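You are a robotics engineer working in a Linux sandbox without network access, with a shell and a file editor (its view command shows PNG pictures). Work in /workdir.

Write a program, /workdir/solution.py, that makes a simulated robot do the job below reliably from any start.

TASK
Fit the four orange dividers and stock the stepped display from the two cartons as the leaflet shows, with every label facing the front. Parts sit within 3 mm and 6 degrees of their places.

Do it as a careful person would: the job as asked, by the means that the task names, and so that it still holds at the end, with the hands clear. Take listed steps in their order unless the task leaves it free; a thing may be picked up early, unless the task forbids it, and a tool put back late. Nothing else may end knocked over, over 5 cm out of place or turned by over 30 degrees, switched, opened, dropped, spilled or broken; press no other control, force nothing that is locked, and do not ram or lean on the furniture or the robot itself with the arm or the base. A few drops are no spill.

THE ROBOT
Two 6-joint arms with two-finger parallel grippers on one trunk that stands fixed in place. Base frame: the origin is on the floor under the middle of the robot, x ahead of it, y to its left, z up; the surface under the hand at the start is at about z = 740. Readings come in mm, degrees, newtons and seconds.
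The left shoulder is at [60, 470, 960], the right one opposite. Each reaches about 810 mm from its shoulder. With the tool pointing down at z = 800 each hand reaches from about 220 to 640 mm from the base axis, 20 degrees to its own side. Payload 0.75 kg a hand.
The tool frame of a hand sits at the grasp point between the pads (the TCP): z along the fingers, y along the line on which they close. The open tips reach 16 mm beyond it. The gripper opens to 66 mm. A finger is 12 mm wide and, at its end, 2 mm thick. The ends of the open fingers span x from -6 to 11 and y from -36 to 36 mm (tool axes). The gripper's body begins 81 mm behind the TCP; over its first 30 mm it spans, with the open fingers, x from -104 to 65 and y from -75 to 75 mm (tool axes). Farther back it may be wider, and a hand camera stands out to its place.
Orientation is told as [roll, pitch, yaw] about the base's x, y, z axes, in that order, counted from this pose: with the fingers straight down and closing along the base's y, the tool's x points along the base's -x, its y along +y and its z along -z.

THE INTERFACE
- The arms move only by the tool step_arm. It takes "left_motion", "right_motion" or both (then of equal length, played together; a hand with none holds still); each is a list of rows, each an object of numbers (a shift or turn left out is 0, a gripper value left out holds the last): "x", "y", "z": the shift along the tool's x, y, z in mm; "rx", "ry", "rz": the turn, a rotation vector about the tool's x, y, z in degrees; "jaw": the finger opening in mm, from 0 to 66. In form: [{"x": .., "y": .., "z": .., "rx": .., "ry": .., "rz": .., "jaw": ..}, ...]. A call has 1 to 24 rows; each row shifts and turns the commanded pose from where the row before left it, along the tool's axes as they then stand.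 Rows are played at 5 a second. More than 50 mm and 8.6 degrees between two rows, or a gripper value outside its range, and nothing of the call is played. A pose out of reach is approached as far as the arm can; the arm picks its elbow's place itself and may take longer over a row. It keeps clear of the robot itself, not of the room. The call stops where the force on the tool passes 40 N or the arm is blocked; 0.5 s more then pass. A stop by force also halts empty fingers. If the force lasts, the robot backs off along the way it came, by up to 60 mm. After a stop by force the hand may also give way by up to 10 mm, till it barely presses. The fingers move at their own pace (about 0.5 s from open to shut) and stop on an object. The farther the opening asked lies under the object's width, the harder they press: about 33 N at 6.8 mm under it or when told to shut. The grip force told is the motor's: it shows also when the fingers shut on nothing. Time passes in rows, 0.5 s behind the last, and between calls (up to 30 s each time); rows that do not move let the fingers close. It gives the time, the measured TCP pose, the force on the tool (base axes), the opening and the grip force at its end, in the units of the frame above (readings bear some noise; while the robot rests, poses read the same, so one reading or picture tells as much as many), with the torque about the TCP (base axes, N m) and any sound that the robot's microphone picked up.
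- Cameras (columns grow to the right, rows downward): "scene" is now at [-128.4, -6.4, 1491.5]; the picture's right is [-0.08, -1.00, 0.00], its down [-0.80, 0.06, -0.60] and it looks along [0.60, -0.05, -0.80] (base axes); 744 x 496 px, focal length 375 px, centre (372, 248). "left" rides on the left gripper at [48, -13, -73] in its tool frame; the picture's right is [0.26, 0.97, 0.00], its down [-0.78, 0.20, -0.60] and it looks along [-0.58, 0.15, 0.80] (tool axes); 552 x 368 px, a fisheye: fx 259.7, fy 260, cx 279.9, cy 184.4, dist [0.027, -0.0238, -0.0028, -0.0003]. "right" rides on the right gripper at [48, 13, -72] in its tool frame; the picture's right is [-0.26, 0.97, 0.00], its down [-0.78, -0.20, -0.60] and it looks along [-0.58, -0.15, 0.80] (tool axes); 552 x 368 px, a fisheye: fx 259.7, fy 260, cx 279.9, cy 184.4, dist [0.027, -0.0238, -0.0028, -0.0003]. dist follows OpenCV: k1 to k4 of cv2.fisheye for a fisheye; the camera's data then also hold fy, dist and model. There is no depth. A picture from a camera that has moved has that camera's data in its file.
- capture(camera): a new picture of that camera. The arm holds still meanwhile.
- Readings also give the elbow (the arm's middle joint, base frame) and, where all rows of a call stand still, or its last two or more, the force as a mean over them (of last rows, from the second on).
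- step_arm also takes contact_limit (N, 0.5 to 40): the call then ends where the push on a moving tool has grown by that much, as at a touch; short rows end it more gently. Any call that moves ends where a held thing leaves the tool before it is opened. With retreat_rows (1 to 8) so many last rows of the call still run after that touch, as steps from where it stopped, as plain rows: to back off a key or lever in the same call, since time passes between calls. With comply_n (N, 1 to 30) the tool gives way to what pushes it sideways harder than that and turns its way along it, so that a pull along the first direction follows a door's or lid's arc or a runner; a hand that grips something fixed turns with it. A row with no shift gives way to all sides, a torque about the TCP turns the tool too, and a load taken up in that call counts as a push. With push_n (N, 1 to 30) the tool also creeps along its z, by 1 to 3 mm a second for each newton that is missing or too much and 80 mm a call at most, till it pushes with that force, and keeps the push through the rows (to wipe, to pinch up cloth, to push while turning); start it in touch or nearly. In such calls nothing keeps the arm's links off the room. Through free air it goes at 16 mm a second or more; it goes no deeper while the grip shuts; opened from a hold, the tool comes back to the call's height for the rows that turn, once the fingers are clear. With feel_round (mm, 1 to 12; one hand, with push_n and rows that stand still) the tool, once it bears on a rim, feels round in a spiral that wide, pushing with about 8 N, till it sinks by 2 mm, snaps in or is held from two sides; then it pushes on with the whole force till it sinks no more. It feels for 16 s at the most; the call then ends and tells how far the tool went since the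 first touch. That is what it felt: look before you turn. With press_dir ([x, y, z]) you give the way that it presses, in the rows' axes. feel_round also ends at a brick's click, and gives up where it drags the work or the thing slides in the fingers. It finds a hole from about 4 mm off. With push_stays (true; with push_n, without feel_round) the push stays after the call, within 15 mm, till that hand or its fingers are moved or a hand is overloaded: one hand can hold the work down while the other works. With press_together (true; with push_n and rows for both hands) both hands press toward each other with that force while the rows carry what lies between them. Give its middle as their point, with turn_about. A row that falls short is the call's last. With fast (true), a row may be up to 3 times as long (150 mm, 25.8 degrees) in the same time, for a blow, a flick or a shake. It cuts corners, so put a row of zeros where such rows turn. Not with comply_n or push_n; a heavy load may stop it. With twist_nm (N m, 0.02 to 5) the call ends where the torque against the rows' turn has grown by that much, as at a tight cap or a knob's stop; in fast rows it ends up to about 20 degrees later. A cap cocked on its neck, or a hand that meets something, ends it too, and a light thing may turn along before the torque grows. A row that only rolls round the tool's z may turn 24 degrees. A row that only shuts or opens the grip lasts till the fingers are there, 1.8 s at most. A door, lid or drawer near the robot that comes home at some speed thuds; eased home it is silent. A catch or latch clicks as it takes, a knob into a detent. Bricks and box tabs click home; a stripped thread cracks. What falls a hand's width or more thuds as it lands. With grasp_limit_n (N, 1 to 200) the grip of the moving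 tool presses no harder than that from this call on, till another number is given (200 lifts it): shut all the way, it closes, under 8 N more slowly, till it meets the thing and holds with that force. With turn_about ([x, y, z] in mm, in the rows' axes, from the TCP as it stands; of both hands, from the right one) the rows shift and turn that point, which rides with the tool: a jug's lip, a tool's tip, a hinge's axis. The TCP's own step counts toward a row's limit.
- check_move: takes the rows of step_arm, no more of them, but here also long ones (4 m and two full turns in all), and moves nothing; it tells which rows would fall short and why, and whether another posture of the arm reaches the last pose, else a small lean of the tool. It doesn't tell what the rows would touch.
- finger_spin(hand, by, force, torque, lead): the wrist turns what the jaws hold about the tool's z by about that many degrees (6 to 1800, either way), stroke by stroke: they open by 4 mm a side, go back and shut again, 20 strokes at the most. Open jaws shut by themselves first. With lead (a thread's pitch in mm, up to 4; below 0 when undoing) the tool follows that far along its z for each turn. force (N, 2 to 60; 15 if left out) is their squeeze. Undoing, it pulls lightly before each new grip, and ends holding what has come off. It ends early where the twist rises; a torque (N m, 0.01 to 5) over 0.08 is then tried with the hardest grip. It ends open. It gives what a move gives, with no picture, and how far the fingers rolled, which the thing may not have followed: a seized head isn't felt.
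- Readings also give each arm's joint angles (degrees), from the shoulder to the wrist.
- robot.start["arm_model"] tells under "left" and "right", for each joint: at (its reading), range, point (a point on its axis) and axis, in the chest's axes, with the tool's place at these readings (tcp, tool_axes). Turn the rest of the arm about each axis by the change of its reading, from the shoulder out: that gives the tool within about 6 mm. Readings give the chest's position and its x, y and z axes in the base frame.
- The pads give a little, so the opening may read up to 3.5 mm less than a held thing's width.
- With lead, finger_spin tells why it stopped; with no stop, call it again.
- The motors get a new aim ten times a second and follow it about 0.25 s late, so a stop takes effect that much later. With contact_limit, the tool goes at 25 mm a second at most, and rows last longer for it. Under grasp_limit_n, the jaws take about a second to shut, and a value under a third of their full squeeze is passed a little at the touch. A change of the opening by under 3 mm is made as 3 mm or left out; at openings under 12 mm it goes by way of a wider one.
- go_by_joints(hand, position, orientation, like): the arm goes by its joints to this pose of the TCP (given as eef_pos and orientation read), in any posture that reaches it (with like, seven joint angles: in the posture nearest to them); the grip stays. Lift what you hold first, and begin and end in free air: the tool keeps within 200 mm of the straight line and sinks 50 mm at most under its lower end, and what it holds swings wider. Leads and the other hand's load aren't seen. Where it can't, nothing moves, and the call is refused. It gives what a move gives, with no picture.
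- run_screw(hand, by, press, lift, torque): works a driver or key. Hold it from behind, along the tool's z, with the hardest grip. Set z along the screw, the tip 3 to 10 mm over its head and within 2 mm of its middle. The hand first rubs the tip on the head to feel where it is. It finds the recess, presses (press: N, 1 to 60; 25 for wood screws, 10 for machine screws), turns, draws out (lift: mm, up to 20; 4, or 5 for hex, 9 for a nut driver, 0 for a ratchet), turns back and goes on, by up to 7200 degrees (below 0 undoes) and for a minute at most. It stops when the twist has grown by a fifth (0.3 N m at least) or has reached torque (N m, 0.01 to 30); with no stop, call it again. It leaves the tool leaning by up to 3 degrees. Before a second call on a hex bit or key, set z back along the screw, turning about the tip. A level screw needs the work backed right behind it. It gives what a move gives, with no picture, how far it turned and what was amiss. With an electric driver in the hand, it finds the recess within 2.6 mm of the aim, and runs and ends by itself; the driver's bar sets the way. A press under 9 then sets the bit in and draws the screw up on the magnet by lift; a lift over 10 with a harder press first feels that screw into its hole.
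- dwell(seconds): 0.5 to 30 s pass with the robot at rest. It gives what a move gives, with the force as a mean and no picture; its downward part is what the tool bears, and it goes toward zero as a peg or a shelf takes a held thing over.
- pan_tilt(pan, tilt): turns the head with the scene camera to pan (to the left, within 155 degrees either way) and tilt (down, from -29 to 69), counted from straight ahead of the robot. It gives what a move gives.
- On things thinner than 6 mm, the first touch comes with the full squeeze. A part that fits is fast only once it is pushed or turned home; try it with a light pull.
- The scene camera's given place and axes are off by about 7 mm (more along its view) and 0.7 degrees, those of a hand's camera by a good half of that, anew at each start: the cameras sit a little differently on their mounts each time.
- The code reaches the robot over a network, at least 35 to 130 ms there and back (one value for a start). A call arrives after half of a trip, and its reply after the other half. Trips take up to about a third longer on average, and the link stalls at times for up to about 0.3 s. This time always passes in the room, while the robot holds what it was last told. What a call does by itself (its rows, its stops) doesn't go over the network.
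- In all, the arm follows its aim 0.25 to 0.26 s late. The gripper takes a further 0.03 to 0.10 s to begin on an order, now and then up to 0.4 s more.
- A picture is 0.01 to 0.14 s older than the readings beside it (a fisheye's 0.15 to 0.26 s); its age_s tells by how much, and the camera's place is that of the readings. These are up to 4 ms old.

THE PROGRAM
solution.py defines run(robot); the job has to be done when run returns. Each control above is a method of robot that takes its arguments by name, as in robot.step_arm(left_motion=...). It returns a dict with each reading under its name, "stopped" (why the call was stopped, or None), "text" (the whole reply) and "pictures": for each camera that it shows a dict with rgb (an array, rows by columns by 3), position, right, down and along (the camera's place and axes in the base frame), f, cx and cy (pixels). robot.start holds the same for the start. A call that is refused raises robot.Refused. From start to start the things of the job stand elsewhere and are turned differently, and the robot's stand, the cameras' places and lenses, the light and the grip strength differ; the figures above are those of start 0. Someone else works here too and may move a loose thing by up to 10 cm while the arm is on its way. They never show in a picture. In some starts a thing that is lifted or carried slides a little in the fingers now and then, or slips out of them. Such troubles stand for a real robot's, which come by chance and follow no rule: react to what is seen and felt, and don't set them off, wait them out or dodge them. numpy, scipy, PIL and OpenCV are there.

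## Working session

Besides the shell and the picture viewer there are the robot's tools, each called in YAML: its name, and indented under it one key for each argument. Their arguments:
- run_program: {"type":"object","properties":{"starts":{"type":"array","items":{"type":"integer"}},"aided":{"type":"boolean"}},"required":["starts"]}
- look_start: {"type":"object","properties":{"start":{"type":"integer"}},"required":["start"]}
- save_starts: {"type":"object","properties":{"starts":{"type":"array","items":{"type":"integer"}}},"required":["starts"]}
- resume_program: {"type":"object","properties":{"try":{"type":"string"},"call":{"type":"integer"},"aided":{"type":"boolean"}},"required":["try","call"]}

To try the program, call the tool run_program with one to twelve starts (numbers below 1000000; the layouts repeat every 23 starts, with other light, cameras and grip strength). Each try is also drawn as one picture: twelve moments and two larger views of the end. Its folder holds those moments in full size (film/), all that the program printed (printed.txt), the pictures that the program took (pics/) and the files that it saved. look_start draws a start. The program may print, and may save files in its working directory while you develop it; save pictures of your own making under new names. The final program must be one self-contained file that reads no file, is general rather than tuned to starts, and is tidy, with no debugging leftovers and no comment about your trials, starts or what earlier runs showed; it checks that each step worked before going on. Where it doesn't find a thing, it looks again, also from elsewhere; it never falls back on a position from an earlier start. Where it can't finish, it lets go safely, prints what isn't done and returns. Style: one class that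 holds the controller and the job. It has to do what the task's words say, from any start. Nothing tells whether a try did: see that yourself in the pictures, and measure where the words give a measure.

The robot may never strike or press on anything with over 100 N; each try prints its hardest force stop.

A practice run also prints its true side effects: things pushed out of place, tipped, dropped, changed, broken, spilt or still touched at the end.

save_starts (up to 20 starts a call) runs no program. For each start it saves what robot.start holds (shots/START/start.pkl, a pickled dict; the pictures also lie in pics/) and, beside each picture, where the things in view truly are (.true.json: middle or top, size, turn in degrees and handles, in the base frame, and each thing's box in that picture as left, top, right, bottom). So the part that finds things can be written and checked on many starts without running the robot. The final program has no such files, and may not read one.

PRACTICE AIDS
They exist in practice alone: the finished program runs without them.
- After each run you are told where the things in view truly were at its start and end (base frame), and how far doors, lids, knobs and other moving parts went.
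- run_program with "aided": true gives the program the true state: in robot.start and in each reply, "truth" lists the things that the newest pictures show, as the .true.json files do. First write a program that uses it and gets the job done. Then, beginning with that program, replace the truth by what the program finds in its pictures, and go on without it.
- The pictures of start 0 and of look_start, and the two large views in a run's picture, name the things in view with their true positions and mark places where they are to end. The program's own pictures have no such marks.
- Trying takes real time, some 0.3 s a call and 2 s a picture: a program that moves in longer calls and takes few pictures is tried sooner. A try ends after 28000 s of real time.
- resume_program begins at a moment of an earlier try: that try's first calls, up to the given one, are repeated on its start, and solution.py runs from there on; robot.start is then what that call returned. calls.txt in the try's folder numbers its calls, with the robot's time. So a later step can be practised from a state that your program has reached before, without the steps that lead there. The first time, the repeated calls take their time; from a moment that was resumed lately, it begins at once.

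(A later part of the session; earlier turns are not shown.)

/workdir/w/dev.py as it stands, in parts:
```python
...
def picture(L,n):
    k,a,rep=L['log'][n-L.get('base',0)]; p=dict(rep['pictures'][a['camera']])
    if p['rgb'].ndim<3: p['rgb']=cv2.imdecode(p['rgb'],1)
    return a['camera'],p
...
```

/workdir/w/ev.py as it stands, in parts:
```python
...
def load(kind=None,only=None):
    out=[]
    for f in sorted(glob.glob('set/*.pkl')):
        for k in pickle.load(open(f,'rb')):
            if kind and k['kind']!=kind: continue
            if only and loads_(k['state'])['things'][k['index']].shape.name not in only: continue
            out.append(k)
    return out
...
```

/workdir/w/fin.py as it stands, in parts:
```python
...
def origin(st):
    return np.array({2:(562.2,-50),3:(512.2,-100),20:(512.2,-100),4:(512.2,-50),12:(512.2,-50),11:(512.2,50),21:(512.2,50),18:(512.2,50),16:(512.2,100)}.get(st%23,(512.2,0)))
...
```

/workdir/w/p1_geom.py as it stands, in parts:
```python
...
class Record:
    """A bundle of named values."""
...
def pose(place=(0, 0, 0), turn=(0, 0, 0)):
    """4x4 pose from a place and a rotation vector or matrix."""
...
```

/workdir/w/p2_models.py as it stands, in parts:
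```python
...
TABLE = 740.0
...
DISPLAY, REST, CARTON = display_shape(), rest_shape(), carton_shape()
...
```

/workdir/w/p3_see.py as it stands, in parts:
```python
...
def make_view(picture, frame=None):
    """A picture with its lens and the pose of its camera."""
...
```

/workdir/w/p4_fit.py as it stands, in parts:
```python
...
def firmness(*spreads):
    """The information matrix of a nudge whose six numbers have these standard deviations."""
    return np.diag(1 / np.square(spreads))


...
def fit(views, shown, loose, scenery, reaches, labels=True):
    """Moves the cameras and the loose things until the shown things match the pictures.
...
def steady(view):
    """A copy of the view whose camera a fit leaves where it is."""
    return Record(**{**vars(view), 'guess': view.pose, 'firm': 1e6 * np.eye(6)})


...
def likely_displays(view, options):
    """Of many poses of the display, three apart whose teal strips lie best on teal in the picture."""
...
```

```bash
cd /workdir/w; cat p4_survey.py p5_arm.py p6_plan.py; cat rec.py e9.py mk.sh
```

```text
# ------------------------------------------------------------------ finding things by their colours

# For each colour the logs of red over green, blue over green and green, less the table's; then their spreads.
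TINTS = {WOOD: (0, 0, 0, 0.03, 0.04, 0.16), CARD: (0.07, -0.07, -0.45, 0.04, 0.05, 0.2),
         PALE: (-0.12, 0.18, 0.2, 0.04, 0.05, 0.22), WHITE: (-0.12, 0.18, 0.15, 0.04, 0.05, 0.3),
         BLACK: (-0.09, 0.2, -1.35, 0.1, 0.16, 0.3), SAGE: (-0.25, -0.08, 0, 0.04, 0.05, 0.2),
         BLUE: (-0.52, 0.4, -0.05, 0.15, 0.07, 0.3), MINT: (-0.15, -0.02, 0.1, 0.04, 0.06, 0.3),
         ORANGE: (0.6, -0.27, -0.7, 0.12, 0.12, 0.3), PLUM: (-0.05, 0.15, -0.5, 0.1, 0.15, 0.4)}


def patches(form, count=1200):
    """Points spread evenly over a shape's surface, each with its normal (as long as its area) and its tint."""
    hulls = [ConvexHull(corners) for corners, _ in form.parts]
    triangles = np.vstack([hull.points[hull.simplices] for hull in hulls])
    normals = np.vstack([hull.equations[:, :3] for hull in hulls])
    tints = np.repeat([list(TINTS).index(colour) for _, colour in form.parts], [hull.nsimplex for hull in hulls])
    sides = triangles[:, 1:] - triangles[:, :1]
    areas = np.cumsum(norm(np.cross(sides[:, 0], sides[:, 1])) / 2)
    draws = np.arange(count)[:, None] * [0.8191725, 0.6710436, 0.5497005] % 1
    face = np.searchsorted(areas, draws[:, 0] * areas[-1])
    shares = np.where(draws[:, 1:].sum(1, keepdims=True) > 1, 1 - draws[:, 1:], draws[:, 1:])
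    points = triangles[face, 0] + np.einsum('ns,nsk->nk', shares, sides[face])
    bare = gaps(points + normals[face] / 2, [Record(shape=form, pose=pose())]) > 0
    return Record(points=points[bare], normals=normals[face[bare]] * areas[-1] / count, tints=tints[face[bare]])


class Canvas:
    """A view, and how well the things put into it so far explain each of its pixels."""

    def __init__(self, view, scenery):
        self.view, self.eye = view, view.pose[:3, 3]
        self.rays = rays_of(view, spread(*map(np.arange, view.free.shape))[:, ::-1])
        depth, _, _, colour = cast(self.eye, self.rays, scenery + view.blockers)
        red, green, blue = np.log(cv2.GaussianBlur(view.image, (0, 0), 0.6) + 10).reshape(-1, 3).T
        looks, on_table = np.c_[red - green, blue - green, green], (colour == WOOD).all(1)
        looks -= np.median(looks[on_table & (view.free.ravel() > 0)], 0)
        self.agreement = np.array([1 / (1 + (norm((looks - tint[:3]) / tint[3:]) ** 2 / 6) ** 2) for tint in TINTS.values()])
        self.ground = np.where(view.free.ravel(), depth, 0), self.explained(colour, np.arange(len(depth)))
        self.layers = {}
        self.paint()

    def explained(self, colours, pixels):
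        out = np.full(len(pixels), 0.8)
        for colour, agreement in zip(TINTS, self.agreement):
            alike = (colours == colour).all(1)
            out[alike] = agreement[pixels[alike]]
        return out

    def paint(self):
        self.depth, self.current = (layer.copy() for layer in self.ground)
        for pixels, depth, explained in self.layers.values():
            front = depth < self.depth[pixels]
            self.depth[pixels[front]], self.current[pixels[front]] = depth[front], explained[front]

    def add(self, thing):
        middle = carry(thing.pose, thing.shape.middle) - self.eye
        pixels = np.flatnonzero(self.rays @ middle > np.sqrt(max(middle @ middle - thing.shape.radius ** 2, 0)))
        depth, _, _, colour = cast(self.eye, self.rays[pixels], [thing])
        self.layers[thing] = pixels, depth, self.explained(colour, pixels)
        self.paint()

    def remove(self, thing):
        if self.layers.pop(thing, None):
            self.paint()

    def gains(self, surface, options, count):
        """By how many square millimetres a thing at each of the poses would explain the picture better."""
        points, normals, tints = surface.points[:count], surface.normals[:count], surface.tints[:count]
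        eyes = np.einsum('mi,mij->mj', self.eye - options[:, :3, 3], options[:, :3, :3])
        distance = norm(eyes[:, None] - points)
        areas = np.maximum(eyes @ normals.T - (points * normals).sum(1), 0) / distance
        pixels = project(self.view, points @ options[:, :3, :3].transpose(0, 2, 1) + options[:, None, :3, 3])
        height, width = self.view.free.shape
        index = np.clip(pixels.round().astype(int), 0, (width - 1, height - 1)) @ (1, width)
        gain = (self.agreement[tints, index] - self.current[index]) * (distance < self.depth[index] + 3)
        return (gain * areas).sum(1) * len(surface.points) / len(points)


def stood(form, places, floors):
    """Poses of a thing that stands at each x, y and heading on what is there; a divider stands in a slot."""
    sky, table = np.array([500, 0, 1e5]), floors[0].pose[2, 3]
    rays = unit(np.c_[places[:, :2], np.full(len(places), table)] - sky)
    heights = np.maximum(sky[2] + rays[:, 2] * cast(sky, rays, [] if form in (CARTON, REST) else floors)[0], table)
    out = np.tile(np.eye(4), (len(places), 1, 1))
    out[:, :3, :3] = Rotation.from_rotvec(places[:, 2:] * Z, degrees=True).as_matrix()
    out[:, :3, 3] = np.c_[places[:, :2], np.maximum(heights - SLOT_DEPTH, table + 7) if form is DIVIDER else heights]
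    return out


def best_stand(canvases, form, scenery, near=None):
    """The thing that explains the pictures best by its colours and its edges, anywhere on the table or near a pose."""
    surface, round_one, pitch = patches(form), form in ROUND, max(6, form.radius / 10)
    floors = [other for other in scenery if other.shape in (DISPLAY, CARTON) or getattr(other, 'home', False)]

    def gains(options):
        return sum(canvas.gains(surface, options, 900000 // len(options)) for canvas in canvases)

    if near is None:
        places = spread(np.arange(230, 860, pitch), floors[0].pose[1, 3] + np.arange(-660, 660, pitch), [0])
        places = places[np.argsort(-gains(stood(form, places, floors)))[:300]]
        places = (places[:, None] + spread([0], [0], [0] if round_one else range(-90, 90, 15))).reshape(-1, 3)
        starts = places[peaks(gains(stood(form, places, floors)), places * [1, 1, pitch / 12], 3 * pitch, 5)]
    else:
        starts = [(*near[:2, 3], heading(near) + turn) for turn in (range(0, 180, 45) if form in (TALC, GLUE) else [0])]
    trials = []
    for place in starts:
        for step in (8, 5, 3, 1.5):
            places = place + step * spread((0, -1, 1), (0, -1, 1), [0] if round_one else (0, -1, 1))
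            place = places[gains(stood(form, places, floors)).argmax()]
        start = stood(form, place[None], floors)[0]
        trial = Record(shape=form, pose=start, guess=start, firm=firmness(3, 3, 0.01, 0.01, 0.01, 0.01 if round_one else 5))
        fit([steady(canvas.view) for canvas in canvases], [trial], [trial], scenery, (3, 2), labels=False)
        trial.gain, trial.known, trial.home = gains(trial.pose[None])[0], False, False
        trials.append(trial)
    return max(trials, key=lambda trial: trial.gain * (0.5 + trial.match * form.shaded))


def find_things(views, forms, scenery):
    """One thing for each of the forms: sought twice in the first view, then fitted to all of them.

    A thing that explains little is sought anew in all the views.
    """
    canvases, found = [Canvas(view, scenery) for view in views], [None] * len(forms)
    for used, anywhere in ((canvases[:1], True), (canvases[:1], True), (canvases, False)):
        for index, form in enumerate(forms):
            old, found[index] = found[index], None
            others = scenery + [*filter(None, found)]
            for canvas in canvases:
                canvas.remove(old)
            found[index] = best_stand(used, form, others, None if anywhere else old.pose)
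            if len(used) > 1 and found[index].gain < 0.06 * form.radius ** 2 * len(used):
                found[index] = best_stand(used, form, others)
            for canvas in canvases:
                canvas.add(found[index])
    return found


# ------------------------------------------------------------------ the arms

SIDES = {'left': 1, 'right': -1}
LINKS = ((0, 0, 0), (0, 0, 0), (60, 0, 300), (0, 0, 200), (0, 0, 100), (0, 0, 70), (0, 0, 129.8))
AXES = np.array([Z, Y, Y, Z, Y, Z, Z])
UPPER_ARM, FOREARM, HAND = np.hypot(60, 300), 300.0, 199.8
CRANK = np.degrees(np.arctan2(60, 300))
# Weight (N) and its centre for the link behind each joint.
WEIGHTS = np.array([0, 9.8, 7.4, 0, 1.2, 5.9])
CENTRES = np.array([(0, 0, 0, 1), (20, 0, 200, 1), (0, 0, 130, 1), (0, 0, 0, 1), (0, 0, 50, 1), (-15, 0, 30, 1)])
COMMAND_RANGE = ((-170, -90, 14, -170, 7, -172), (170, 69.9, 160, 170, 124, 172))


def shoulder(hand):
    return np.array([60.0, 470 * SIDES[hand], 960])


def chain(hand, joints):
    """The frames behind the six joints, and last that of the tool."""
    frames = [pose(shoulder(hand))]
    for link, axis, angle in zip(LINKS, AXES, [*joints, 0]):
        frames.append(frames[-1] @ pose(link, axis * angle))
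    return np.array(frames[1:])


def loads(frames, carried=0.0):
    """The torque (N m) that the weight of the arm and of what it carries puts on each joint."""
    centres = np.einsum('jab,jb->ja', frames[:6, :3], CENTRES)
    levers = (np.triu(WEIGHTS * np.ones((6, 1)))[..., None] * (centres - frames[:6, None, :3, 3])).sum(1)
    levers += carried * (frames[6, :3, 3] - frames[:6, :3, 3])
    axes = np.einsum('jab,jb->ja', frames[:6, :3, :3], AXES[:6])
    return (levers[:, 0] * axes[:, 1] - levers[:, 1] * axes[:, 0]) / 1000


def wrist_of(tool):
    return tool[..., :3, 3] - HAND * tool[..., :3, 2]


def joints_for(hand, tool):
    """Joint angles for one tool pose or many; the arm is straight where it can't reach."""
    x, y, z = np.moveaxis(wrist_of(tool) - shoulder(hand), -1, 0)
    waist = np.arctan2(y, x)
    elbow = np.arccos(np.clip((x * x + y * y + z * z - UPPER_ARM ** 2 - FOREARM ** 2) / (2 * UPPER_ARM * FOREARM), -1, 1))
    upper = np.arctan2(np.hypot(x, y), z) - np.arctan2(FOREARM * np.sin(elbow), UPPER_ARM + FOREARM * np.cos(elbow))
    out = np.stack([np.cos(waist), np.sin(waist), 0 * waist], -1)
    along = out * np.sin(upper + elbow)[..., None] + Z * np.cos(upper + elbow)[..., None]
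    across = np.cross(Z, out)
    m = np.stack([np.cross(across, along), across, along], -2) @ tool[..., :3, :3]
    angles = [waist, upper, elbow, np.arctan2(m[..., 1, 2], m[..., 0, 2]),
              np.arccos(np.clip(m[..., 2, 2], -1, 1)), np.arctan2(m[..., 2, 1], -m[..., 2, 0])]
    return np.degrees(np.stack(angles, -1)) + [0, -CRANK, CRANK, 0, 0, 0]


def tool_pose(place, azimuth, pitch, roll=0.0):
    """Fingers down, leant forward by pitch and sideways by roll, then turned to the azimuth."""
    return pose(place, Z * azimuth) @ pose(turn=X * roll) @ pose(turn=Y * (180 - pitch))


def pulled_in(hand, tool):
    """The tool pose moved level toward the shoulder as far as the arm's reach asks."""
    arm = wrist_of(tool) - shoulder(hand)
    room = np.sqrt(max(590 ** 2 - arm[2] ** 2, 1)) - max(0, -0.2 * arm[2])
    return shifted(tool, -unit(arm * [1, 1, 0]) * max(0, norm(arm[:2]) - room))


def raised(hand, tool, height):
    """The tool pose higher up, and nearer to the shoulder where the arm would else have to stretch."""
    arm = wrist_of(tool) - shoulder(hand)
    room = np.sqrt(max(max(norm(arm), 590) ** 2 - (arm[2] + height) ** 2, 1))
    return shifted(tool, Z * height - unit(arm * [1, 1, 0]) * max(0, norm(arm[:2]) - room))


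def strain(joints):
    """A cost that grows toward the joints' limits, the straight elbow and the straight wrist."""
    room = np.minimum(joints - [-120, -50, 21, -135, 13, -160], [120, 69.3, 150, 135, 120, 160] - joints)
    return np.where(room.min(-1) > 0, np.exp(-np.abs(room) / [5, 4, 8, 25, 10, 15]).sum(-1), np.inf)


# The joints stick: at rest each lies within a band about its aim, set off and widened by its load.
def sag(torques):
    return np.array([0, -0.8, -0.5, 0, -0.2, 0]) + torques * [0, 0.18, 0.18, 0.6, 1.0, 0]


def drag(torques):
    return np.array([0.13, 0.2, 0.4, 0.25, 0.15, 0.25]) + np.abs(torques) * [0, 0.095, 0, 0.3, 0.4, 0]


def skin(xs, ys, zs, spacing=13):
    """Points on the faces of a block."""
    points = block(*(np.linspace(low, high, int((high - low) / spacing) + 2) for low, high in (xs, ys, zs)))
    return points[(np.isin(points[:, 0], xs)) | np.isin(points[:, 1], ys) | np.isin(points[:, 2], zs)]


HAND_SKIN = np.vstack([skin((-20, 23), (-75, 75), (-103, -80), 10), skin((23, 65), (-24, 24), (-92, -68), 10),
                       skin((-104, -30), (-25, 25), (-138, -100)), skin((-38, 38), (-38, 38), (-220, -103), 20)])
ARM_SKIN = skin((-35, 35), (-35, 35), (60, 300), 35)
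FINGER_SKIN = FINGERS[1].edge[::3]


def arm_points(frames, jaw):
    finger = FINGER_SKIN + Y * jaw / 2
    return np.vstack([carry(frames[-1], np.vstack([finger, finger * [1, -1, 1], HAND_SKIN])), carry(frames[2], ARM_SKIN)])


def cheapest_way(costs):
    """The nodes from the first to the second along the cheapest edges; None if there is no way."""
    total, before = dijkstra(np.where(np.isfinite(costs), costs, 0), indices=0, return_predecessors=True)
    way = [1]
    while np.isfinite(total[1]) and way[-1]:
        way.append(before[way[-1]])
    return way[::-1] if np.isfinite(total[1]) else None


# ------------------------------------------------------------------ how things are held and where they go

OPEN, LIFT, STAND_OFF = 66, 42, 50
PITCHES = (0, 12, 24, 35, 45, 53, 60, 66, 72)


def grasps_at(spot, width, cost=0.0, azimuths=range(-180, 180, 10), pitches=PITCHES, roll=0, slope=90, short=0):
    """Poses of the tool in a thing's frame, aimed at the spot and short of it by so much.

    The hand comes along its fingers, or at the slope if that is steeper.
    """
    return [Record(tool=tool_pose(spot, azimuth, pitch, roll) @ pose(-short * Z), contact=short * Z, width=width,
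                   cost=cost + abs(pitch - 25) / 50, away=pose(turn=Y * max(pitch - slope, 0))[:3, :3] @ -Z)
            for azimuth in azimuths for pitch in pitches]


def backed(tool, grasp, distance=STAND_OFF):
    return tool @ pose(grasp.away * distance)


def kind(form, name, weight, squeeze, grasps, period=360):
    form.name, form.weight, form.squeeze, form.grasps, form.period = name, weight, squeeze, grasps, period
    form.tools = np.array([[grasp.tool, backed(grasp.tool, grasp), shifted(grasp.tool, Z * LIFT / 2)] for grasp in grasps])


kind(TALC, 'talc', 1.5, 20, grasps_at((0, 0, 157), 44, short=6) + grasps_at((0, 0, 161), 44, 0.5, pitches=PITCHES[6:], short=6))
kind(CAN, 'can', 1.2, 18, grasps_at((0, 0, 116), 49, 0.1) + grasps_at((0, 0, 88), 49, -0.1, pitches=PITCHES[3:]))
kind(GEL, 'gel', 1.5, 18, grasps_at((0, 0, 128), 30, 0.2, short=6) + grasps_at((0, 0, 78), 52, 0, pitches=PITCHES[3:]))
kind(TUB, 'tub', 0.6, 12, grasps_at((0, 0, 79), 51, short=7))
kind(GLUE, 'glue', 0.8, 15, grasps_at((0, 0, 86), 19, short=11))
kind(BOX, 'toothpaste', 1.0, 10, [grasp for side in (1, -1) for grasp in (
    grasps_at((0, 0, 28), 40, 0.0, (90 * side,), PITCHES[:4])
    + grasps_at((-4.4, 0, 36), 42, 0.3, (90 * side,), (0, 12), -14 * side)
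    + grasps_at((-4.4, 0, 36), 42, 1.5, (90 * side,), (24,), -14 * side))])
kind(DIVIDER, 'divider', 0.15, 30, [grasp for x, cost, azimuths, pitches in (
    (0, 0, (0,), PITCHES[:7]), (-7, 0.3, (0,), (45, 53, 60)), (-14, 0.6, (0,), (53, 60)), (-21, 1, (0,), (53, 60)),
    (-27, 2, (0,), (56, 62)), (-27, 9, (0,), (45, 50, 72)), (-27, 4, (-1.5, 1.5), (56, 62)), (-30, 8, (-2.5, 2.5), (56, 62)))
    for grasp in grasps_at((x, 0, 32), 4, cost, azimuths, pitches, slope=30, short=14)], 180)

ROUND = (CAN, GEL, TUB)
GOODS = ROUND + (TALC, GLUE, BOX, DIVIDER)
STOCK = [CARTON] * 2 + [TALC] * 2 + [GEL] + [CAN] * 2 + [BOX] * 2 + [TUB] * 2 + [GLUE, REST] + [DIVIDER] * 4
# The leaflet's steps in their order: what goes where, in the display's frame.
STEPS = (
    [(DIVIDER, BACK[0], y, BACK[1]) for y in SLOTS],
    [(DIVIDER, FRONT[0], y, FRONT[1]) for y in SLOTS],
    [(form, 136.1, y, BACK[1]) for form, y in ((TALC, 167.6), (TALC, 79.3), (CAN, -10.1), (CAN, -85.2), (GEL, -171.7))],
    [(BOX, 48.5, 123.3, FRONT[1])],
    [(BOX, 48.5, 123.3, FRONT[1] + 33.3)],
    [(form, 48.5, y, FRONT[1]) for form, y in ((TUB, -10), (TUB, -85.1), (GLUE, -171.1))])


import pickle, time, io, glob, os, traceback
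np.set_printoptions(suppress=True, precision=2, linewidth=200)
SHAPES = {k: v for k, v in list(globals().items()) if isinstance(v, Record) and hasattr(v, 'planes')}
class Pk(pickle.Pickler):
    def persistent_id(s, o):
        if isinstance(o, Record):
            for k, v in SHAPES.items():
                if v is o: return k
            if hasattr(o, 'planes'): return 'F1' if o is FINGERS[1] else 'F-1' if o is FINGERS[-1] else 'none'
    def reducer_override(s, o):
        if type(o) is Record: return types_ns, (), vars(o)
        return NotImplemented
from argparse import Namespace as types_ns
class Up(pickle.Unpickler):
    def persistent_load(s, k): return None if k == 'none' else FINGERS[int(k[1:])] if k in ('F1', 'F-1') else SHAPES[k]
    def find_class(s, m, n): return Record if n == 'Namespace' else super().find_class(m, n)
def dumps(o): f = io.BytesIO(); Pk(f).dump(o); return f.getvalue()
def loads_(b): return Up(io.BytesIO(b)).load()
class Rec:
    """records all calls"""
    def __init__(s, robot): s.r = robot; s.start = robot.start; s.Refused = robot.Refused; s.log = [('start', {}, robot.start)]; s.truth = robot.start.get('truth'); s.base = 0; s.seen = {}
    def __getattr__(s, name):
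        def call(**k):
            rep = getattr(s.r, name)(**k); s.log.append((name, k, rep))
            if rep.get('truth'):
                s.truth = rep['truth']
                if k.get('camera') == 'scene': s.seen = dict(enumerate(s.truth))
            return rep
        return call
    @property
    def n(s): return len(s.log) - 1 + s.base
NAMES = {'shelf divider': DIVIDER, 'divider rest': REST, 'shallow carton': CARTON, 'baby talc bottle': TALC, 'body spray can': CAN, 'blue gel bottle': GEL,
         'mint toothpaste box': BOX, 'cotton swab tub': TUB, 'school glue bottle': GLUE}
def from_truth(tr):
    return [Record(shape=NAMES[t['name']], pose=pose((*t['centre'][:2], t['foot_top_z'][0]), (0, 0, t['yaw'] + 90)), known=False, tilt=t['tilt'], centre=t['centre']) for t in tr if t['name'] in NAMES]
def vs_truth(r, form, frame):
    c = [t for t in from_truth(r.truth or []) if t.shape is form]
    if not c: return ''
    mid = carry(frame, Z * form.high[2] / 2); t = min(c, key=lambda t: norm(t.centre - mid))
    return 'true-est %s yaw %.1f tilt %d z0 %d' % ((t.centre - mid).round(1), wrapped(heading(t.pose) - heading(frame), form.period), t.tilt, t.pose[2, 3])
_locate, _held = locate, locate_held
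LAST = Record()
def locate(*a): LAST.found = _locate(*a); return LAST.found
def locate_held(*a): LAST.found = _held(*a); return LAST.found
class Dev(Stocker):
    looks, states = [], {}
    def state(s): return dumps({k: v for k, v in vars(s).items() if k != 'robot'})
    def mark(s): Dev.states[s.robot.n] = s.state()
    def trace(s, tag, *a):
        if tag == 'leg':
            l = a[0]; g = l.grasp.tool; T = l.target @ g
            a = (l.thing.shape.name, l.hand, 'pitch %.0f az %.0f' % (np.degrees(np.arccos(-g[2, 2])), heading(T @ pose(turn=Y * 180))), g[:3, 3], 'to', l.target[:3, 3].round(), l.last, round(l.cost, 1), 't', round(time.time() - T0))
            print('#%d' % s.robot.n, end=' ')
        else: print('     ', end='')
        print(tag, *a)
    def keep(s, kind, hand, thing, args, before):
        Dev.looks.append(dict(kind=kind, hand=hand, index=s.things.index(thing), args=args, state=before, n=s.robot.n, after=thing.pose))
    def look(s, hand, thing, span, any_heading=False):
        b = s.state(); ok = super().look(hand, thing, span, any_heading); f = LAST.found; s.keep('look', hand, thing, (span, any_heading), b)
        home = [p for p in s.places if p.thing is thing]; off = difference(s.display.pose @ home[0].pose, thing.pose) if home else [99]
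        print('   #%d look %s %s m %.2f l %.2f' % (s.robot.n, thing.shape.name, bool(ok), f.match, f.label), vs_truth(s.robot, thing.shape, f.pose), 'OFF %s' % off[[0, 1, 2, 5]].round(1) if norm(off[:3]) < 20 else '')
        return ok
    def watch_load(s, hand):
        thing = s.arms[hand].held; b = s.state(); old = thing.in_hand; standing = thing.portrait is None; out = super().watch_load(hand); s.keep('held', hand, thing, (standing,), b)
        print('   #%d held jaw %.1f %s moved %s lean %.1f' % (s.robot.n, s.arms[hand].jaw, 'first' if standing else 'm %.2f l %.2f' % (LAST.found.match, LAST.found.label), difference(old @ thing.grasp.tool @ pose(thing.grasp.contact), thing.in_hand @ thing.grasp.tool @ pose(thing.grasp.contact)).round(1), lean(thing.pose)), vs_truth(s.robot, thing.shape, thing.pose))
        return out
    def fill(s, place): s.mark(); return super().fill(place)
    def survey(s, close=True):
        s.mark(); n = s.robot.n; super().survey(close); tr = from_truth(s.robot.seen.values()); out = []
        for f in s.things:
            c = [norm(t.pose[:2, 3] - f.pose[:2, 3]) for t in tr if t.shape is f.shape]
            if not f.home: out.append('%s %s' % (getattr(f.shape, 'name', 'box')[:4], '%.0f' % min(c) if c else f.pose[:3, 3].round()))
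        print('#%d survey' % n, *out)
    def pick(s, *a): s.mark(); return super().pick(*a)
    def put(s, *a): s.mark(); return super().put(*a)
T0 = time.time(); SHOW = False
def session(robot, body, resume=None):
    r = Rec(robot); out = sys.stdout; sys.stdout = open('trace.txt', 'w', buffering=1)
    if resume:
        s = Dev.__new__(Dev); L = pickle.load(open(glob.glob('/workdir/runs/%s*/log.pkl' % resume[0])[0], 'rb')); vars(s).update(loads_(L['states'][resume[1]])); s.robot = r; r.base = resume[1]
    else: s = Dev(r)
    try: body(r, s)
    except Exception: traceback.print_exc(file=sys.stdout)
    finally:
        s.mark(); print('calls', r.n, 'time', round(time.time() - T0)); sys.stdout = out; T = open('trace.txt').readlines()
        print(''.join(l for l in T if SHOW or l[0] not in ' #')[-2500 - 9000 * SHOW:], 'legs', sum(' leg ' in l for l in T))
        for _, _, rep in r.log:
            for p in (rep.get('pictures') or {}).values(): p['rgb'] = cv2.imencode('.png', np.asarray(p['rgb']))[1]
        pickle.dump(dict(log=r.log, base=r.base, looks=Dev.looks, states=Dev.states), open('log.pkl', 'wb'))
import sys
def body(r, s):
    if not s.places: s.run()
    else:
        s.work()
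        for h in SIDES: s.let_go(h)
        print('open', [p.shape.name for p in s.open_places()])
    r.capture(camera='scene')
def run(robot): session(robot, body, RESUME)
RESUME = None
#!/bin/bash
# usage: mk.sh tail.py  -> ../solution.py
cd /workdir/w; cat p[1-8]_*.py "$@" > ../solution.py; python3 -m py_compile ../solution.py && wc -l ../solution.py
```

```bash
cd /workdir; ls shots | tr '\n' ' '; echo; ls runs | tr '\n' ' '; echo; cat w/dev.py; cat w/ev.py | head -30; du -sh runs shots; df -h /workdir | tail -1
```

```text
0 1 10 11 12 13 14 15 16 17 18 19 2 20 21 22 23 24 3 4 46 5 6 7 8 9 
002_start1 004_start0 005_start20 006_start10 007_start0 008_start14 008_start5 009_start14 009_start5 010_start0 011_start0 012_start0 013_start0 014_start0 015_start1 015_start12 015_start16 015_start19 015_start2 015_start22 015_start3 015_start4 015_start7 015_start9 016_start16 016_start22 016_start3 016_start7 017_start16 017_start22 017_start3 017_start7 018_start3 019_start22 020_start24 020_start27 020_start32 020_start43 022_start23 022_start28 022_start30 022_start34 022_start35 022_start37 022_start41 022_start44 
import sys, pickle, glob, json, os, time
exec(compile(''.join(open(_f).read() for _f in sorted(glob.glob(os.path.dirname(os.path.abspath(__file__))+'/p[1-8]_*.py'))),'/workdir/solution.py','exec'))
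np.set_printoptions(suppress=True, precision=2, linewidth=170)
def loadpic(f):
    f=f[:-4] if f.endswith('.png') else f
    d=json.load(open(f+'.json')); d['rgb']=cv2.imread(f+'.png')[:,:,::-1].copy(); return d
def save(n,im): cv2.imwrite(n,np.ascontiguousarray(im[...,::-1]))
def show(view,things,others=None,sc=2,g=.7,flip=True,roi=None):
    im=np.clip(view.image/np.percentile(view.image[...,1],97)*.9,0,1)**g*255
    im=cv2.resize(im.astype(np.uint8),None,fx=sc,fy=sc,interpolation=cv2.INTER_CUBIC)
    for t in things:
        m=outline(view,t,[o for o in (things if others is None else others) if o is not t]); px=project(view,carry(t.pose,t.shape.edge[m.index]))
        if not len(px): continue
        off,ok=find_edges(view,px,m,2)
        for u,k in zip(px,ok): cv2.circle(im,tuple((((u+.5)*sc-.5)*16).round().astype(int).tolist()),12,(0,255,0) if k else (255,0,0),-1,cv2.LINE_AA,4)
    if roi is not None: im=im[int(roi[1]*sc):int(roi[3]*sc),int(roi[0]*sc):int(roi[2]*sc)]
    return np.ascontiguousarray(im[::-1,::-1]) if flip and view.dist is not None else im
def grid(ims,cols):
    H=max(i.shape[0] for i in ims); W=max(i.shape[1] for i in ims)
    ims=[cv2.copyMakeBorder(i,0,H-i.shape[0],0,W-i.shape[1],0) for i in ims]
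    while len(ims)%cols: ims.append(np.zeros_like(ims[0]))
    return np.vstack([np.hstack(ims[i:i+cols]) for i in range(0,len(ims),cols)])
def edge_ids(form):
    """for each edge sample: the two corner indices (global) and the share between them"""
    out=np.zeros((len(form.edge),3)); base=0
    for k,(c,_) in enumerate(form.parts):
        for i in np.flatnonzero(form.owner==k):
            d=c-form.edge[i]; u=unit(form.along[i]); t=d@u; on=norm(d-t[:,None]*u)<1e-4
            a=np.flatnonzero(on&(t<0)); b=np.flatnonzero(on&(t>0)); a=a[t[a].argmax()]; b=b[t[b].argmin()]
            out[i]=base+a,base+b,-t[a]/(t[b]-t[a])
        base+=len(c)
    return out[:,0].astype(int),out[:,1].astype(int),out[:,2]
def param_rates(make,p,form):
    """d(edge sample)/d(param): (n,3,k)"""
    a,b,t=edge_ids(form); C=form.corners; out=[]
    for k in range(len(p)):
        q=np.array(p,float); q[k]+=.01; D=(np.vstack([x[0] for x in make(q)])-C)/.01; out.append(D[a]*(1-t[:,None])+D[b]*t[:,None])
    return np.stack(out,-1)
def ori2R(o): return Rotation.from_euler('xyz', o, degrees=True).as_matrix() @ np.diag([-1.,1,-1])
def read_pose(rep,h): return pose(rep[h+'_eef_pos'],ori2R(rep[h+'_orientation']))
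def truth_pose(t): return pose((*t['centre'][:2],t['foot_top_z'][0]),(0,0,t['yaw']+90))
def T_(shape,p,**k): return Record(shape=shape,pose=p,guess=p,**k)
class Fake:
    def __init__(s,start): s.start=start
def restore(run):
    L=pickle.load(open(glob.glob(f'../runs/{run}*/log.pkl')[0],'rb')); s=Stocker(Fake(L['log'][0][2]))
    for f in glob.glob(f'../runs/{run}*/recal.pkl'): L.update(pickle.load(open(f,'rb')))
    s.errors,s.sightings,s.display_guess=L['errors'],L['sightings'],L['guess']; s.display.pose=L['display']
    def snap(n):
        s.note([r for k,_,r in L['log'][:n] if k!='capture'][-1]); s.robot.capture=lambda camera:L['log'][n][2]
        c=L['log'][n][1]['camera']
        return make_view(L['log'][n][2]['pictures'][c]) if c=='scene' else s.snap(c)
    L['caps']=[n for n,(k,a,_) in enumerate(L['log']) if k=='capture']
    return s,L,snap

def wire(im,view,T,parts,sc,col=(255,0,0)):
    for c in parts:
        f=shape([(c,BLACK)],1.5); px=project(view,carry(T,f.edge))
        for u in px: cv2.circle(im,tuple((((u+.5)*sc-.5)*16).round().astype(int).tolist()),8,col,-1,cv2.LINE_AA,4)
    return im

def names(): return {'shelf divider': DIVIDER, 'divider rest': REST, 'shallow carton': CARTON, 'baby talc bottle': TALC, 'body spray can': CAN, 'blue gel bottle': GEL,
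         'mint toothpaste box': BOX, 'cotton swab tub': TUB, 'school glue bottle': GLUE}
def things_of(tr): return [T_(names()[t['name']],truth_pose(t),name=t['name']) for t in tr if t['name'] in names()]
def upright(view,centre,size,px=420,g=.8):
    """pinhole crop looking at centre, z up"""
    eye=view.pose[:3,3]; f=unit(centre-eye); r=unit(np.cross(f,Z)); d=np.cross(f,r); a=np.linspace(-size/2,size/2,px)
    P=centre+a[None,:,None]*r+a[:,None,None]*d; im=lookup(view.image,project(view,P),cv2.INTER_CUBIC)
    return (np.clip(im/np.percentile(view.image[...,1],97)*.9,0,1)**g*255).astype(np.uint8)
def with_cartons(th):
    th=[t for t in th if t.name!='shallow carton']
    for n,rel in(('blue gel bottle',pose((0,-45,4),(0,0,70))),('baby talc bottle',pose((80,45,4),(0,0,35)))):
        t=[t for t in th if t.name==n][0]; th.append(T_(CARTON,t.pose@inverse(rel),name='shallow carton',home=False))
    return th
_src=open(os.path.dirname(os.path.abspath(__file__))+'/rec.py').read()
exec(_src[:_src.index('class Rec:')])
def runlog(run):
    L=pickle.load(open(glob.glob(f'/workdir/runs/{run}*/log.pkl')[0],'rb'))
    return L
def picture(L,n):
    k,a,rep=L['log'][n-L.get('base',0)]; p=dict(rep['pictures'][a['camera']])
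    if p['rgb'].ndim<3: p['rgb']=cv2.imdecode(p['rgb'],1)
    return a['camera'],p
def revive(L,state,n=None):
    s=Stocker.__new__(Stocker); vars(s).update(loads_(state)); s.robot=Record(capture=lambda camera:{'pictures':{camera:picture(L,n)[1]}}); s.trace=lambda *a:None
    return s
def aims_of(L):
    """per step_arm call: hand, commanded joints per row, read joints after"""
    log=L['log']; out=[]
    if L.get('base'): st=loads_(L['states'][min(L['states'])]); aim={h:st['arms'][h].aim for h in SIDES}
    else: aim={h:read_pose(log[0][2],h) for h in SIDES}
    for n,(k,a,rep) in enumerate(log):
        if k!='step_arm': continue
        for h in SIDES:
            if h+'_motion' in a:
                P=[]
                for r in a[h+'_motion']: aim[h]=aim[h]@pose([r.get(c,0) for c in 'xyz'],[r.get(c,0) for c in('rx','ry','rz')]); P.append(aim[h])
                out.append(Record(n=n+L.get('base',0),hand=h,cmd=joints_for(h,np.array(P)),q=np.array(rep[h+'_joint angles'])[[0,1,3,4,5,6]],read=joints_for(h,read_pose(rep,h)),jaw=rep[h+'_grip_width'],stopped=rep['stopped'],force=np.array(rep[h+'_wrist_force']),time=rep['time'],text=rep['text']))
    return out
# usage: ev.py KIND NAMES [runs] -> replays looks, writes ev_<tag>.pkl, prints a summary
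from dev import *
import dev, multiprocessing as mp
Y0={3:-100,7:0,16:100,22:0,24:0,27:-50,32:0,43:-100}
def one(k,drawit=False):
    s=Stocker.__new__(Stocker); vars(s).update(loads_(k['state'])); p=dict(k['pic']); p['rgb']=cv2.imdecode(p['rgb'],1)
    s.robot=Record(capture=lambda camera:{'pictures':{camera:p}}); s.trace=lambda *a:None
    t=s.things[k['index']]; got=Record(before=t.pose,known=t.known); a,b=dev.locate,dev.locate_held
    def w(f):
        def g(view,*x,**y): got.view=view; got.found=f(view,*x,**y); return got.found
        return g
    dev.locate,dev.locate_held=w(a),w(b); t0=time.time()
    try: ok=s.look(k['hand'],t,*k['args']) if k['kind']=='look' else s.watch_load(k['hand'],*k['args'])
    finally: dev.locate,dev.locate_held=a,b
    f=got.found; P=f.pose if k['kind']=='look' and not ok else t.pose; mid=carry(P,Z*t.shape.high[2]/2)
    c=[x for x in k['truth'] or [] if names().get(x['name']) is t.shape]; r=Record(run=k['run'],n=k['n'],name=t.shape.name,ok=bool(ok),m=f.match,l=getattr(f,'label',0),dt=time.time()-t0,shelf=bool(s.on_display(t)),known=t.known,hand=k['hand'],args=k['args'],lean=lean(P),err=None)
    if c:
        x=min(c,key=lambda x:norm(x['centre']-mid)); start=int(k['run'].split('start')[1]); r.tilt=x['tilt']
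        if r.shelf: D=pose((512.2,Y0[start],740))@inverse(s.display.pose); P=D@P; mid=carry(D,mid)
        r.err=np.r_[x['centre']-mid,wrapped(x['yaw']+90-heading(P),180 if t.shape is CAN else t.shape.period)]
    if drawit:
        from see import draw
        return draw(s,t,got,240/drawit,drawit,'%s %d m%.2f l%.2f'%(k['run'][9:],k['n'],r.m,r.l))
    return vars(r)
def load(kind=None,only=None):
    out=[]
    for f in sorted(glob.glob('set/*.pkl')):
        for k in pickle.load(open(f,'rb')):
            if kind and k['kind']!=kind: continue
            if only and loads_(k['state'])['things'][k['index']].shape.name not in only: continue
3.0G	runs
86M	shots
/dev/vda        252G  5.1G   77G   7% /
```

```bash
cd /workdir/w; cat mock.py; cat fin.py; cat see.py
```

```text
# runs the job's logic on an ideal robot with ideal sight: mock.py "layouts"
from dry import *
import dev, dry
class Bot:
    class Refused(Exception): pass
    def __init__(s,start): s.start=start; s.cmd={h:read_pose(start,h) for h in SIDES}; s.jaw={h:66. for h in SIDES}; s.n=0; s.rng=np.random.default_rng(0); s.want=None
    def reply(s):
        out=dict(stopped=None,text='')
        for h in SIDES:
            q=joints_for(h,s.cmd[h]); tq=loads(chain(h,q)); T=chain(h,q+sag(tq)-drag(tq)*s.job.arms[h].way+s.rng.normal(0,.06,6))[-1]
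            out.update({h+'_eef_pos':T[:3,3],h+'_orientation':Rotation.from_matrix(T[:3,:3]*[-1,1,-1]).as_euler('xyz',degrees=True),h+'_grip_width':s.jaw[h],h+'_joint angles':[0]*7,h+'_wrist_force':[0,0,0]})
        return out
    def step_arm(s,**k):
        s.n+=1
        for h in SIDES:
            for r in k.get(h+'_motion',[]):
                assert np.all(np.isfinite(list(r.values())))
                s.cmd[h]=s.cmd[h]@pose([r.get(c,0) for c in 'xyz'],[r.get(c,0) for c in('rx','ry','rz')])
                if 'jaw' in r: s.jaw[h]=r['jaw'] or (s.want.width-1.5 if 'grasp_limit_n' in k else 0)
        return s.reply()
class Ideal(Stocker):
    def trace(s,tag,*a):
        if tag=='leg': l=a[0]; g=l.grasp.tool; s.out.append('%s:%s%d%s'%(l.thing.shape.name[:3],l.hand[0],np.degrees(np.arccos(np.clip(-(l.thing.pose@g)[2,2],-1,1))).round(),'' if l.last else '>'))
    def look(s,hand,thing,span,any_heading=False): thing.known=True; thing.pose=s.stances(thing)[0]; return Record(label=1,match=1)
    def watch_load(s,hand): t=s.arms[hand].held; t.pose=s.tool(hand)@t.in_hand; t.portrait=t.shape
    def survey(s,close=True):
        for t in s.all:
            if t not in s.things: s.things.append(t)
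    def pick(s,hand,thing,grasp): s.robot.want=grasp; return super().pick(hand,thing,grasp)
def ideal(n):
    w=world(n); r=Bot(w.robot.start); s=r.job=Ideal(r); s.display.pose=w.display.pose; s.things=w.things; s.all=list(w.things); s.out=[]; s.list_places(); return s
def play(s,n=''):
    t0=time.time(); s.work()
    for h in SIDES: s.let_go(h)
    print(n,' '.join(s.out),'| open',[p.shape.name for p in s.open_places()],'calls',s.robot.n,'%.0fs'%(time.time()-t0),flush=True)
if __name__=='__main__':
    for n in eval(sys.argv[1]): play(ideal(n),n)
# fin.py RUNPREFIX : final errors against the true places (aided runs), and troubles
from dev import *
def origin(st):
    return np.array({2:(562.2,-50),3:(512.2,-100),20:(512.2,-100),4:(512.2,-50),12:(512.2,-50),11:(512.2,50),21:(512.2,50),18:(512.2,50),16:(512.2,100)}.get(st%23,(512.2,0)))
TRUE=[(DIVIDER,x,y,z) for x,z in((136.8,46),(48.8,12)) for y in SLOTS]+[(f,136.8,y,46) for f,y in((TALC,167.8),(TALC,79.5),(CAN,-10),(CAN,-85.1),(GEL,-171.4))]+[(BOX,48.8,123.6,12),(BOX,48.8,123.6,45)]+[(f,48.8,y,12) for f,y in((TUB,-10),(TUB,-85.1),(GLUE,-171.4))]
def judge(tr,st):
    out=[]; worst=0
    for form,x,y,z in TRUE:
        c=[t for t in tr if names().get(t['name']) is form]; goal=np.r_[origin(st)+(x,y),740+z+form.high[2]/2]
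        if not c: out.append(form.name[:3]+' ?'); continue
        t=min(c,key=lambda t:norm(t['centre']-goal)); e=t['centre']-goal; a=wrapped(t['yaw']+90,180 if form in(CAN,DIVIDER) else 360)
        bad=norm(e[:2])>2.6 or abs(e[2])>3.5 or abs(a)>4.5 or t['tilt']>4
        out.append('%s%s %.0f,%.0f/%.0f%s'%('!!'*int(bad),form.name[:3],e[0],e[1],a,' t%d'%t['tilt'] if t['tilt']>1 else '')); worst=max(worst,norm(e[:2]))
    return ' '.join(out).replace('-0','0')+' | worst %.1f'%worst
if __name__=='__main__':
  for d in sorted(glob.glob('../runs/%s*'%sys.argv[1])):
    st=int(d.split('start')[1]); L=pickle.load(open(d+'/log.pkl','rb')); tr=L['log'][-1][2].get('truth'); s=loads_(L['states'][max(L['states'])])
    print(st,s['display'].pose[:2,3].round(1),judge(tr,st) if tr else '')
from dev import *
def replay(L,k):
    """redo a look; returns stocker, thing, view, found"""
    global locate, locate_held
    import dev
    s=revive(L,k['state'],k['n']); t=s.things[k['index']]; got=Record()
    a,b=dev.locate,dev.locate_held
    def w(f):
        def g(view,*x): got.view=view; got.found=f(view,*x); return got.found
        return g
    dev.locate,dev.locate_held=w(a),w(b); got.before=t.pose
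    try: got.ok=s.look(k['hand'],t,*k['args']) if k['kind']=='look' else s.watch_load(k['hand'],*k['args'])
    finally: dev.locate,dev.locate_held=a,b
    return s,t,got
def draw(s,t,got,sc=2,size=150,text=''):
    v=got.view; c=project(v,carry(got.found.pose,t.shape.middle)); x=int(np.clip(c[0]-size,0,552-2*size)); y=int(np.clip(c[1]-size,0,368-2*size)) if size<184 else 0
    im=show(v,[got.found,s.display],s.obstacles(t)+v.blockers+[got.found],sc if size<184 else 1.3,roi=(x,y,x+2*size,y+2*size) if size<184 else None); cv2.putText(im,text,(4,16),0,.55,(255,255,0),2); return im
if __name__=='__main__':
    L=runlog(sys.argv[1]); ims=[]; want=eval(sys.argv[2]); size=int(sys.argv[3]) if len(sys.argv)>3 else 120
    for k in L['looks']:
        if k['n'] in want:
            s,t,got=replay(L,k); f=got.found; ims.append(draw(s,t,got,240/size,size,'%d %s m%.2f l%.2f'%(k['n'],k['kind'],f.match,getattr(f,'label',0))))
            print(k['n'],difference(got.before,f.pose),np.sqrt(np.diag(f.doubt)))
    save('a.png',grid(ims,min(3,len(ims))))
```

```bash
cd /workdir/w; export OMP_NUM_THREADS=1 OPENBLAS_NUM_THREADS=1
cat > fd.py <<'E'
from dev import *
from fin import origin
def pics():
    if os.path.exists('scenes.pkl'): return pickle.load(open('scenes.pkl','rb'))
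    out=[]
    for d in sorted(glob.glob('../runs/01[5-9]*')+glob.glob('../runs/02*')):
        st=int(d.split('start')[1]); L=pickle.load(open(d+'/log.pkl','rb'))
        if L.get('base'): continue
        c=[n for n,(k,a,_) in enumerate(L['log']) if k=='capture' and a['camera']=='scene']
        for n in c[:4 if st==23 else 1]: out.append((st,picture(L,n)[1]))
    for d in glob.glob('../shots/*'): out.append((2300+int(d.split('/')[-1]),pickle.load(open(d+'/start.pkl','rb'))['pictures']['scene']))
    pickle.dump(out,open('scenes.pkl','wb')); return out
options = np.array([pose((x, y, TABLE), Z * turn) for x in range(420, 660, 3) for y in range(-200, 201, 6) for turn in (-6, -3, 0, 3, 6)])
if __name__=='__main__':
  for st,p in pics():
    view=make_view(p); res=[]
    for option in likely_displays(view, options):
        d = Record(shape=DISPLAY, pose=option, guess=option, firm=firmness(30, 30, 0.01, 0.01, 0.01, 4))
        fit([steady(view)], [d], [d], [d], (5, 5, 3, 3, 2, 2)); res.append('%s %.2f'%((d.pose[:2,3]-origin(st)).round(),d.match))
    print(st,*res,sep=' | ')
E
python3 fd.py
```

```text
Traceback (most recent call last):
  File "/workdir/w/fd.py", line 15, in <module>
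    for st,p in pics():
                ~~~~^^
  File "/workdir/w/fd.py", line 7, in pics
    st=int(d.split('start')[1]); L=pickle.load(open(d+'/log.pkl','rb'))
                                               ~~~~^^^^^^^^^^^^^^^^^^^
FileNotFoundError: [Errno 2] No such file or directory: '../runs/018_start3/log.pkl'
```

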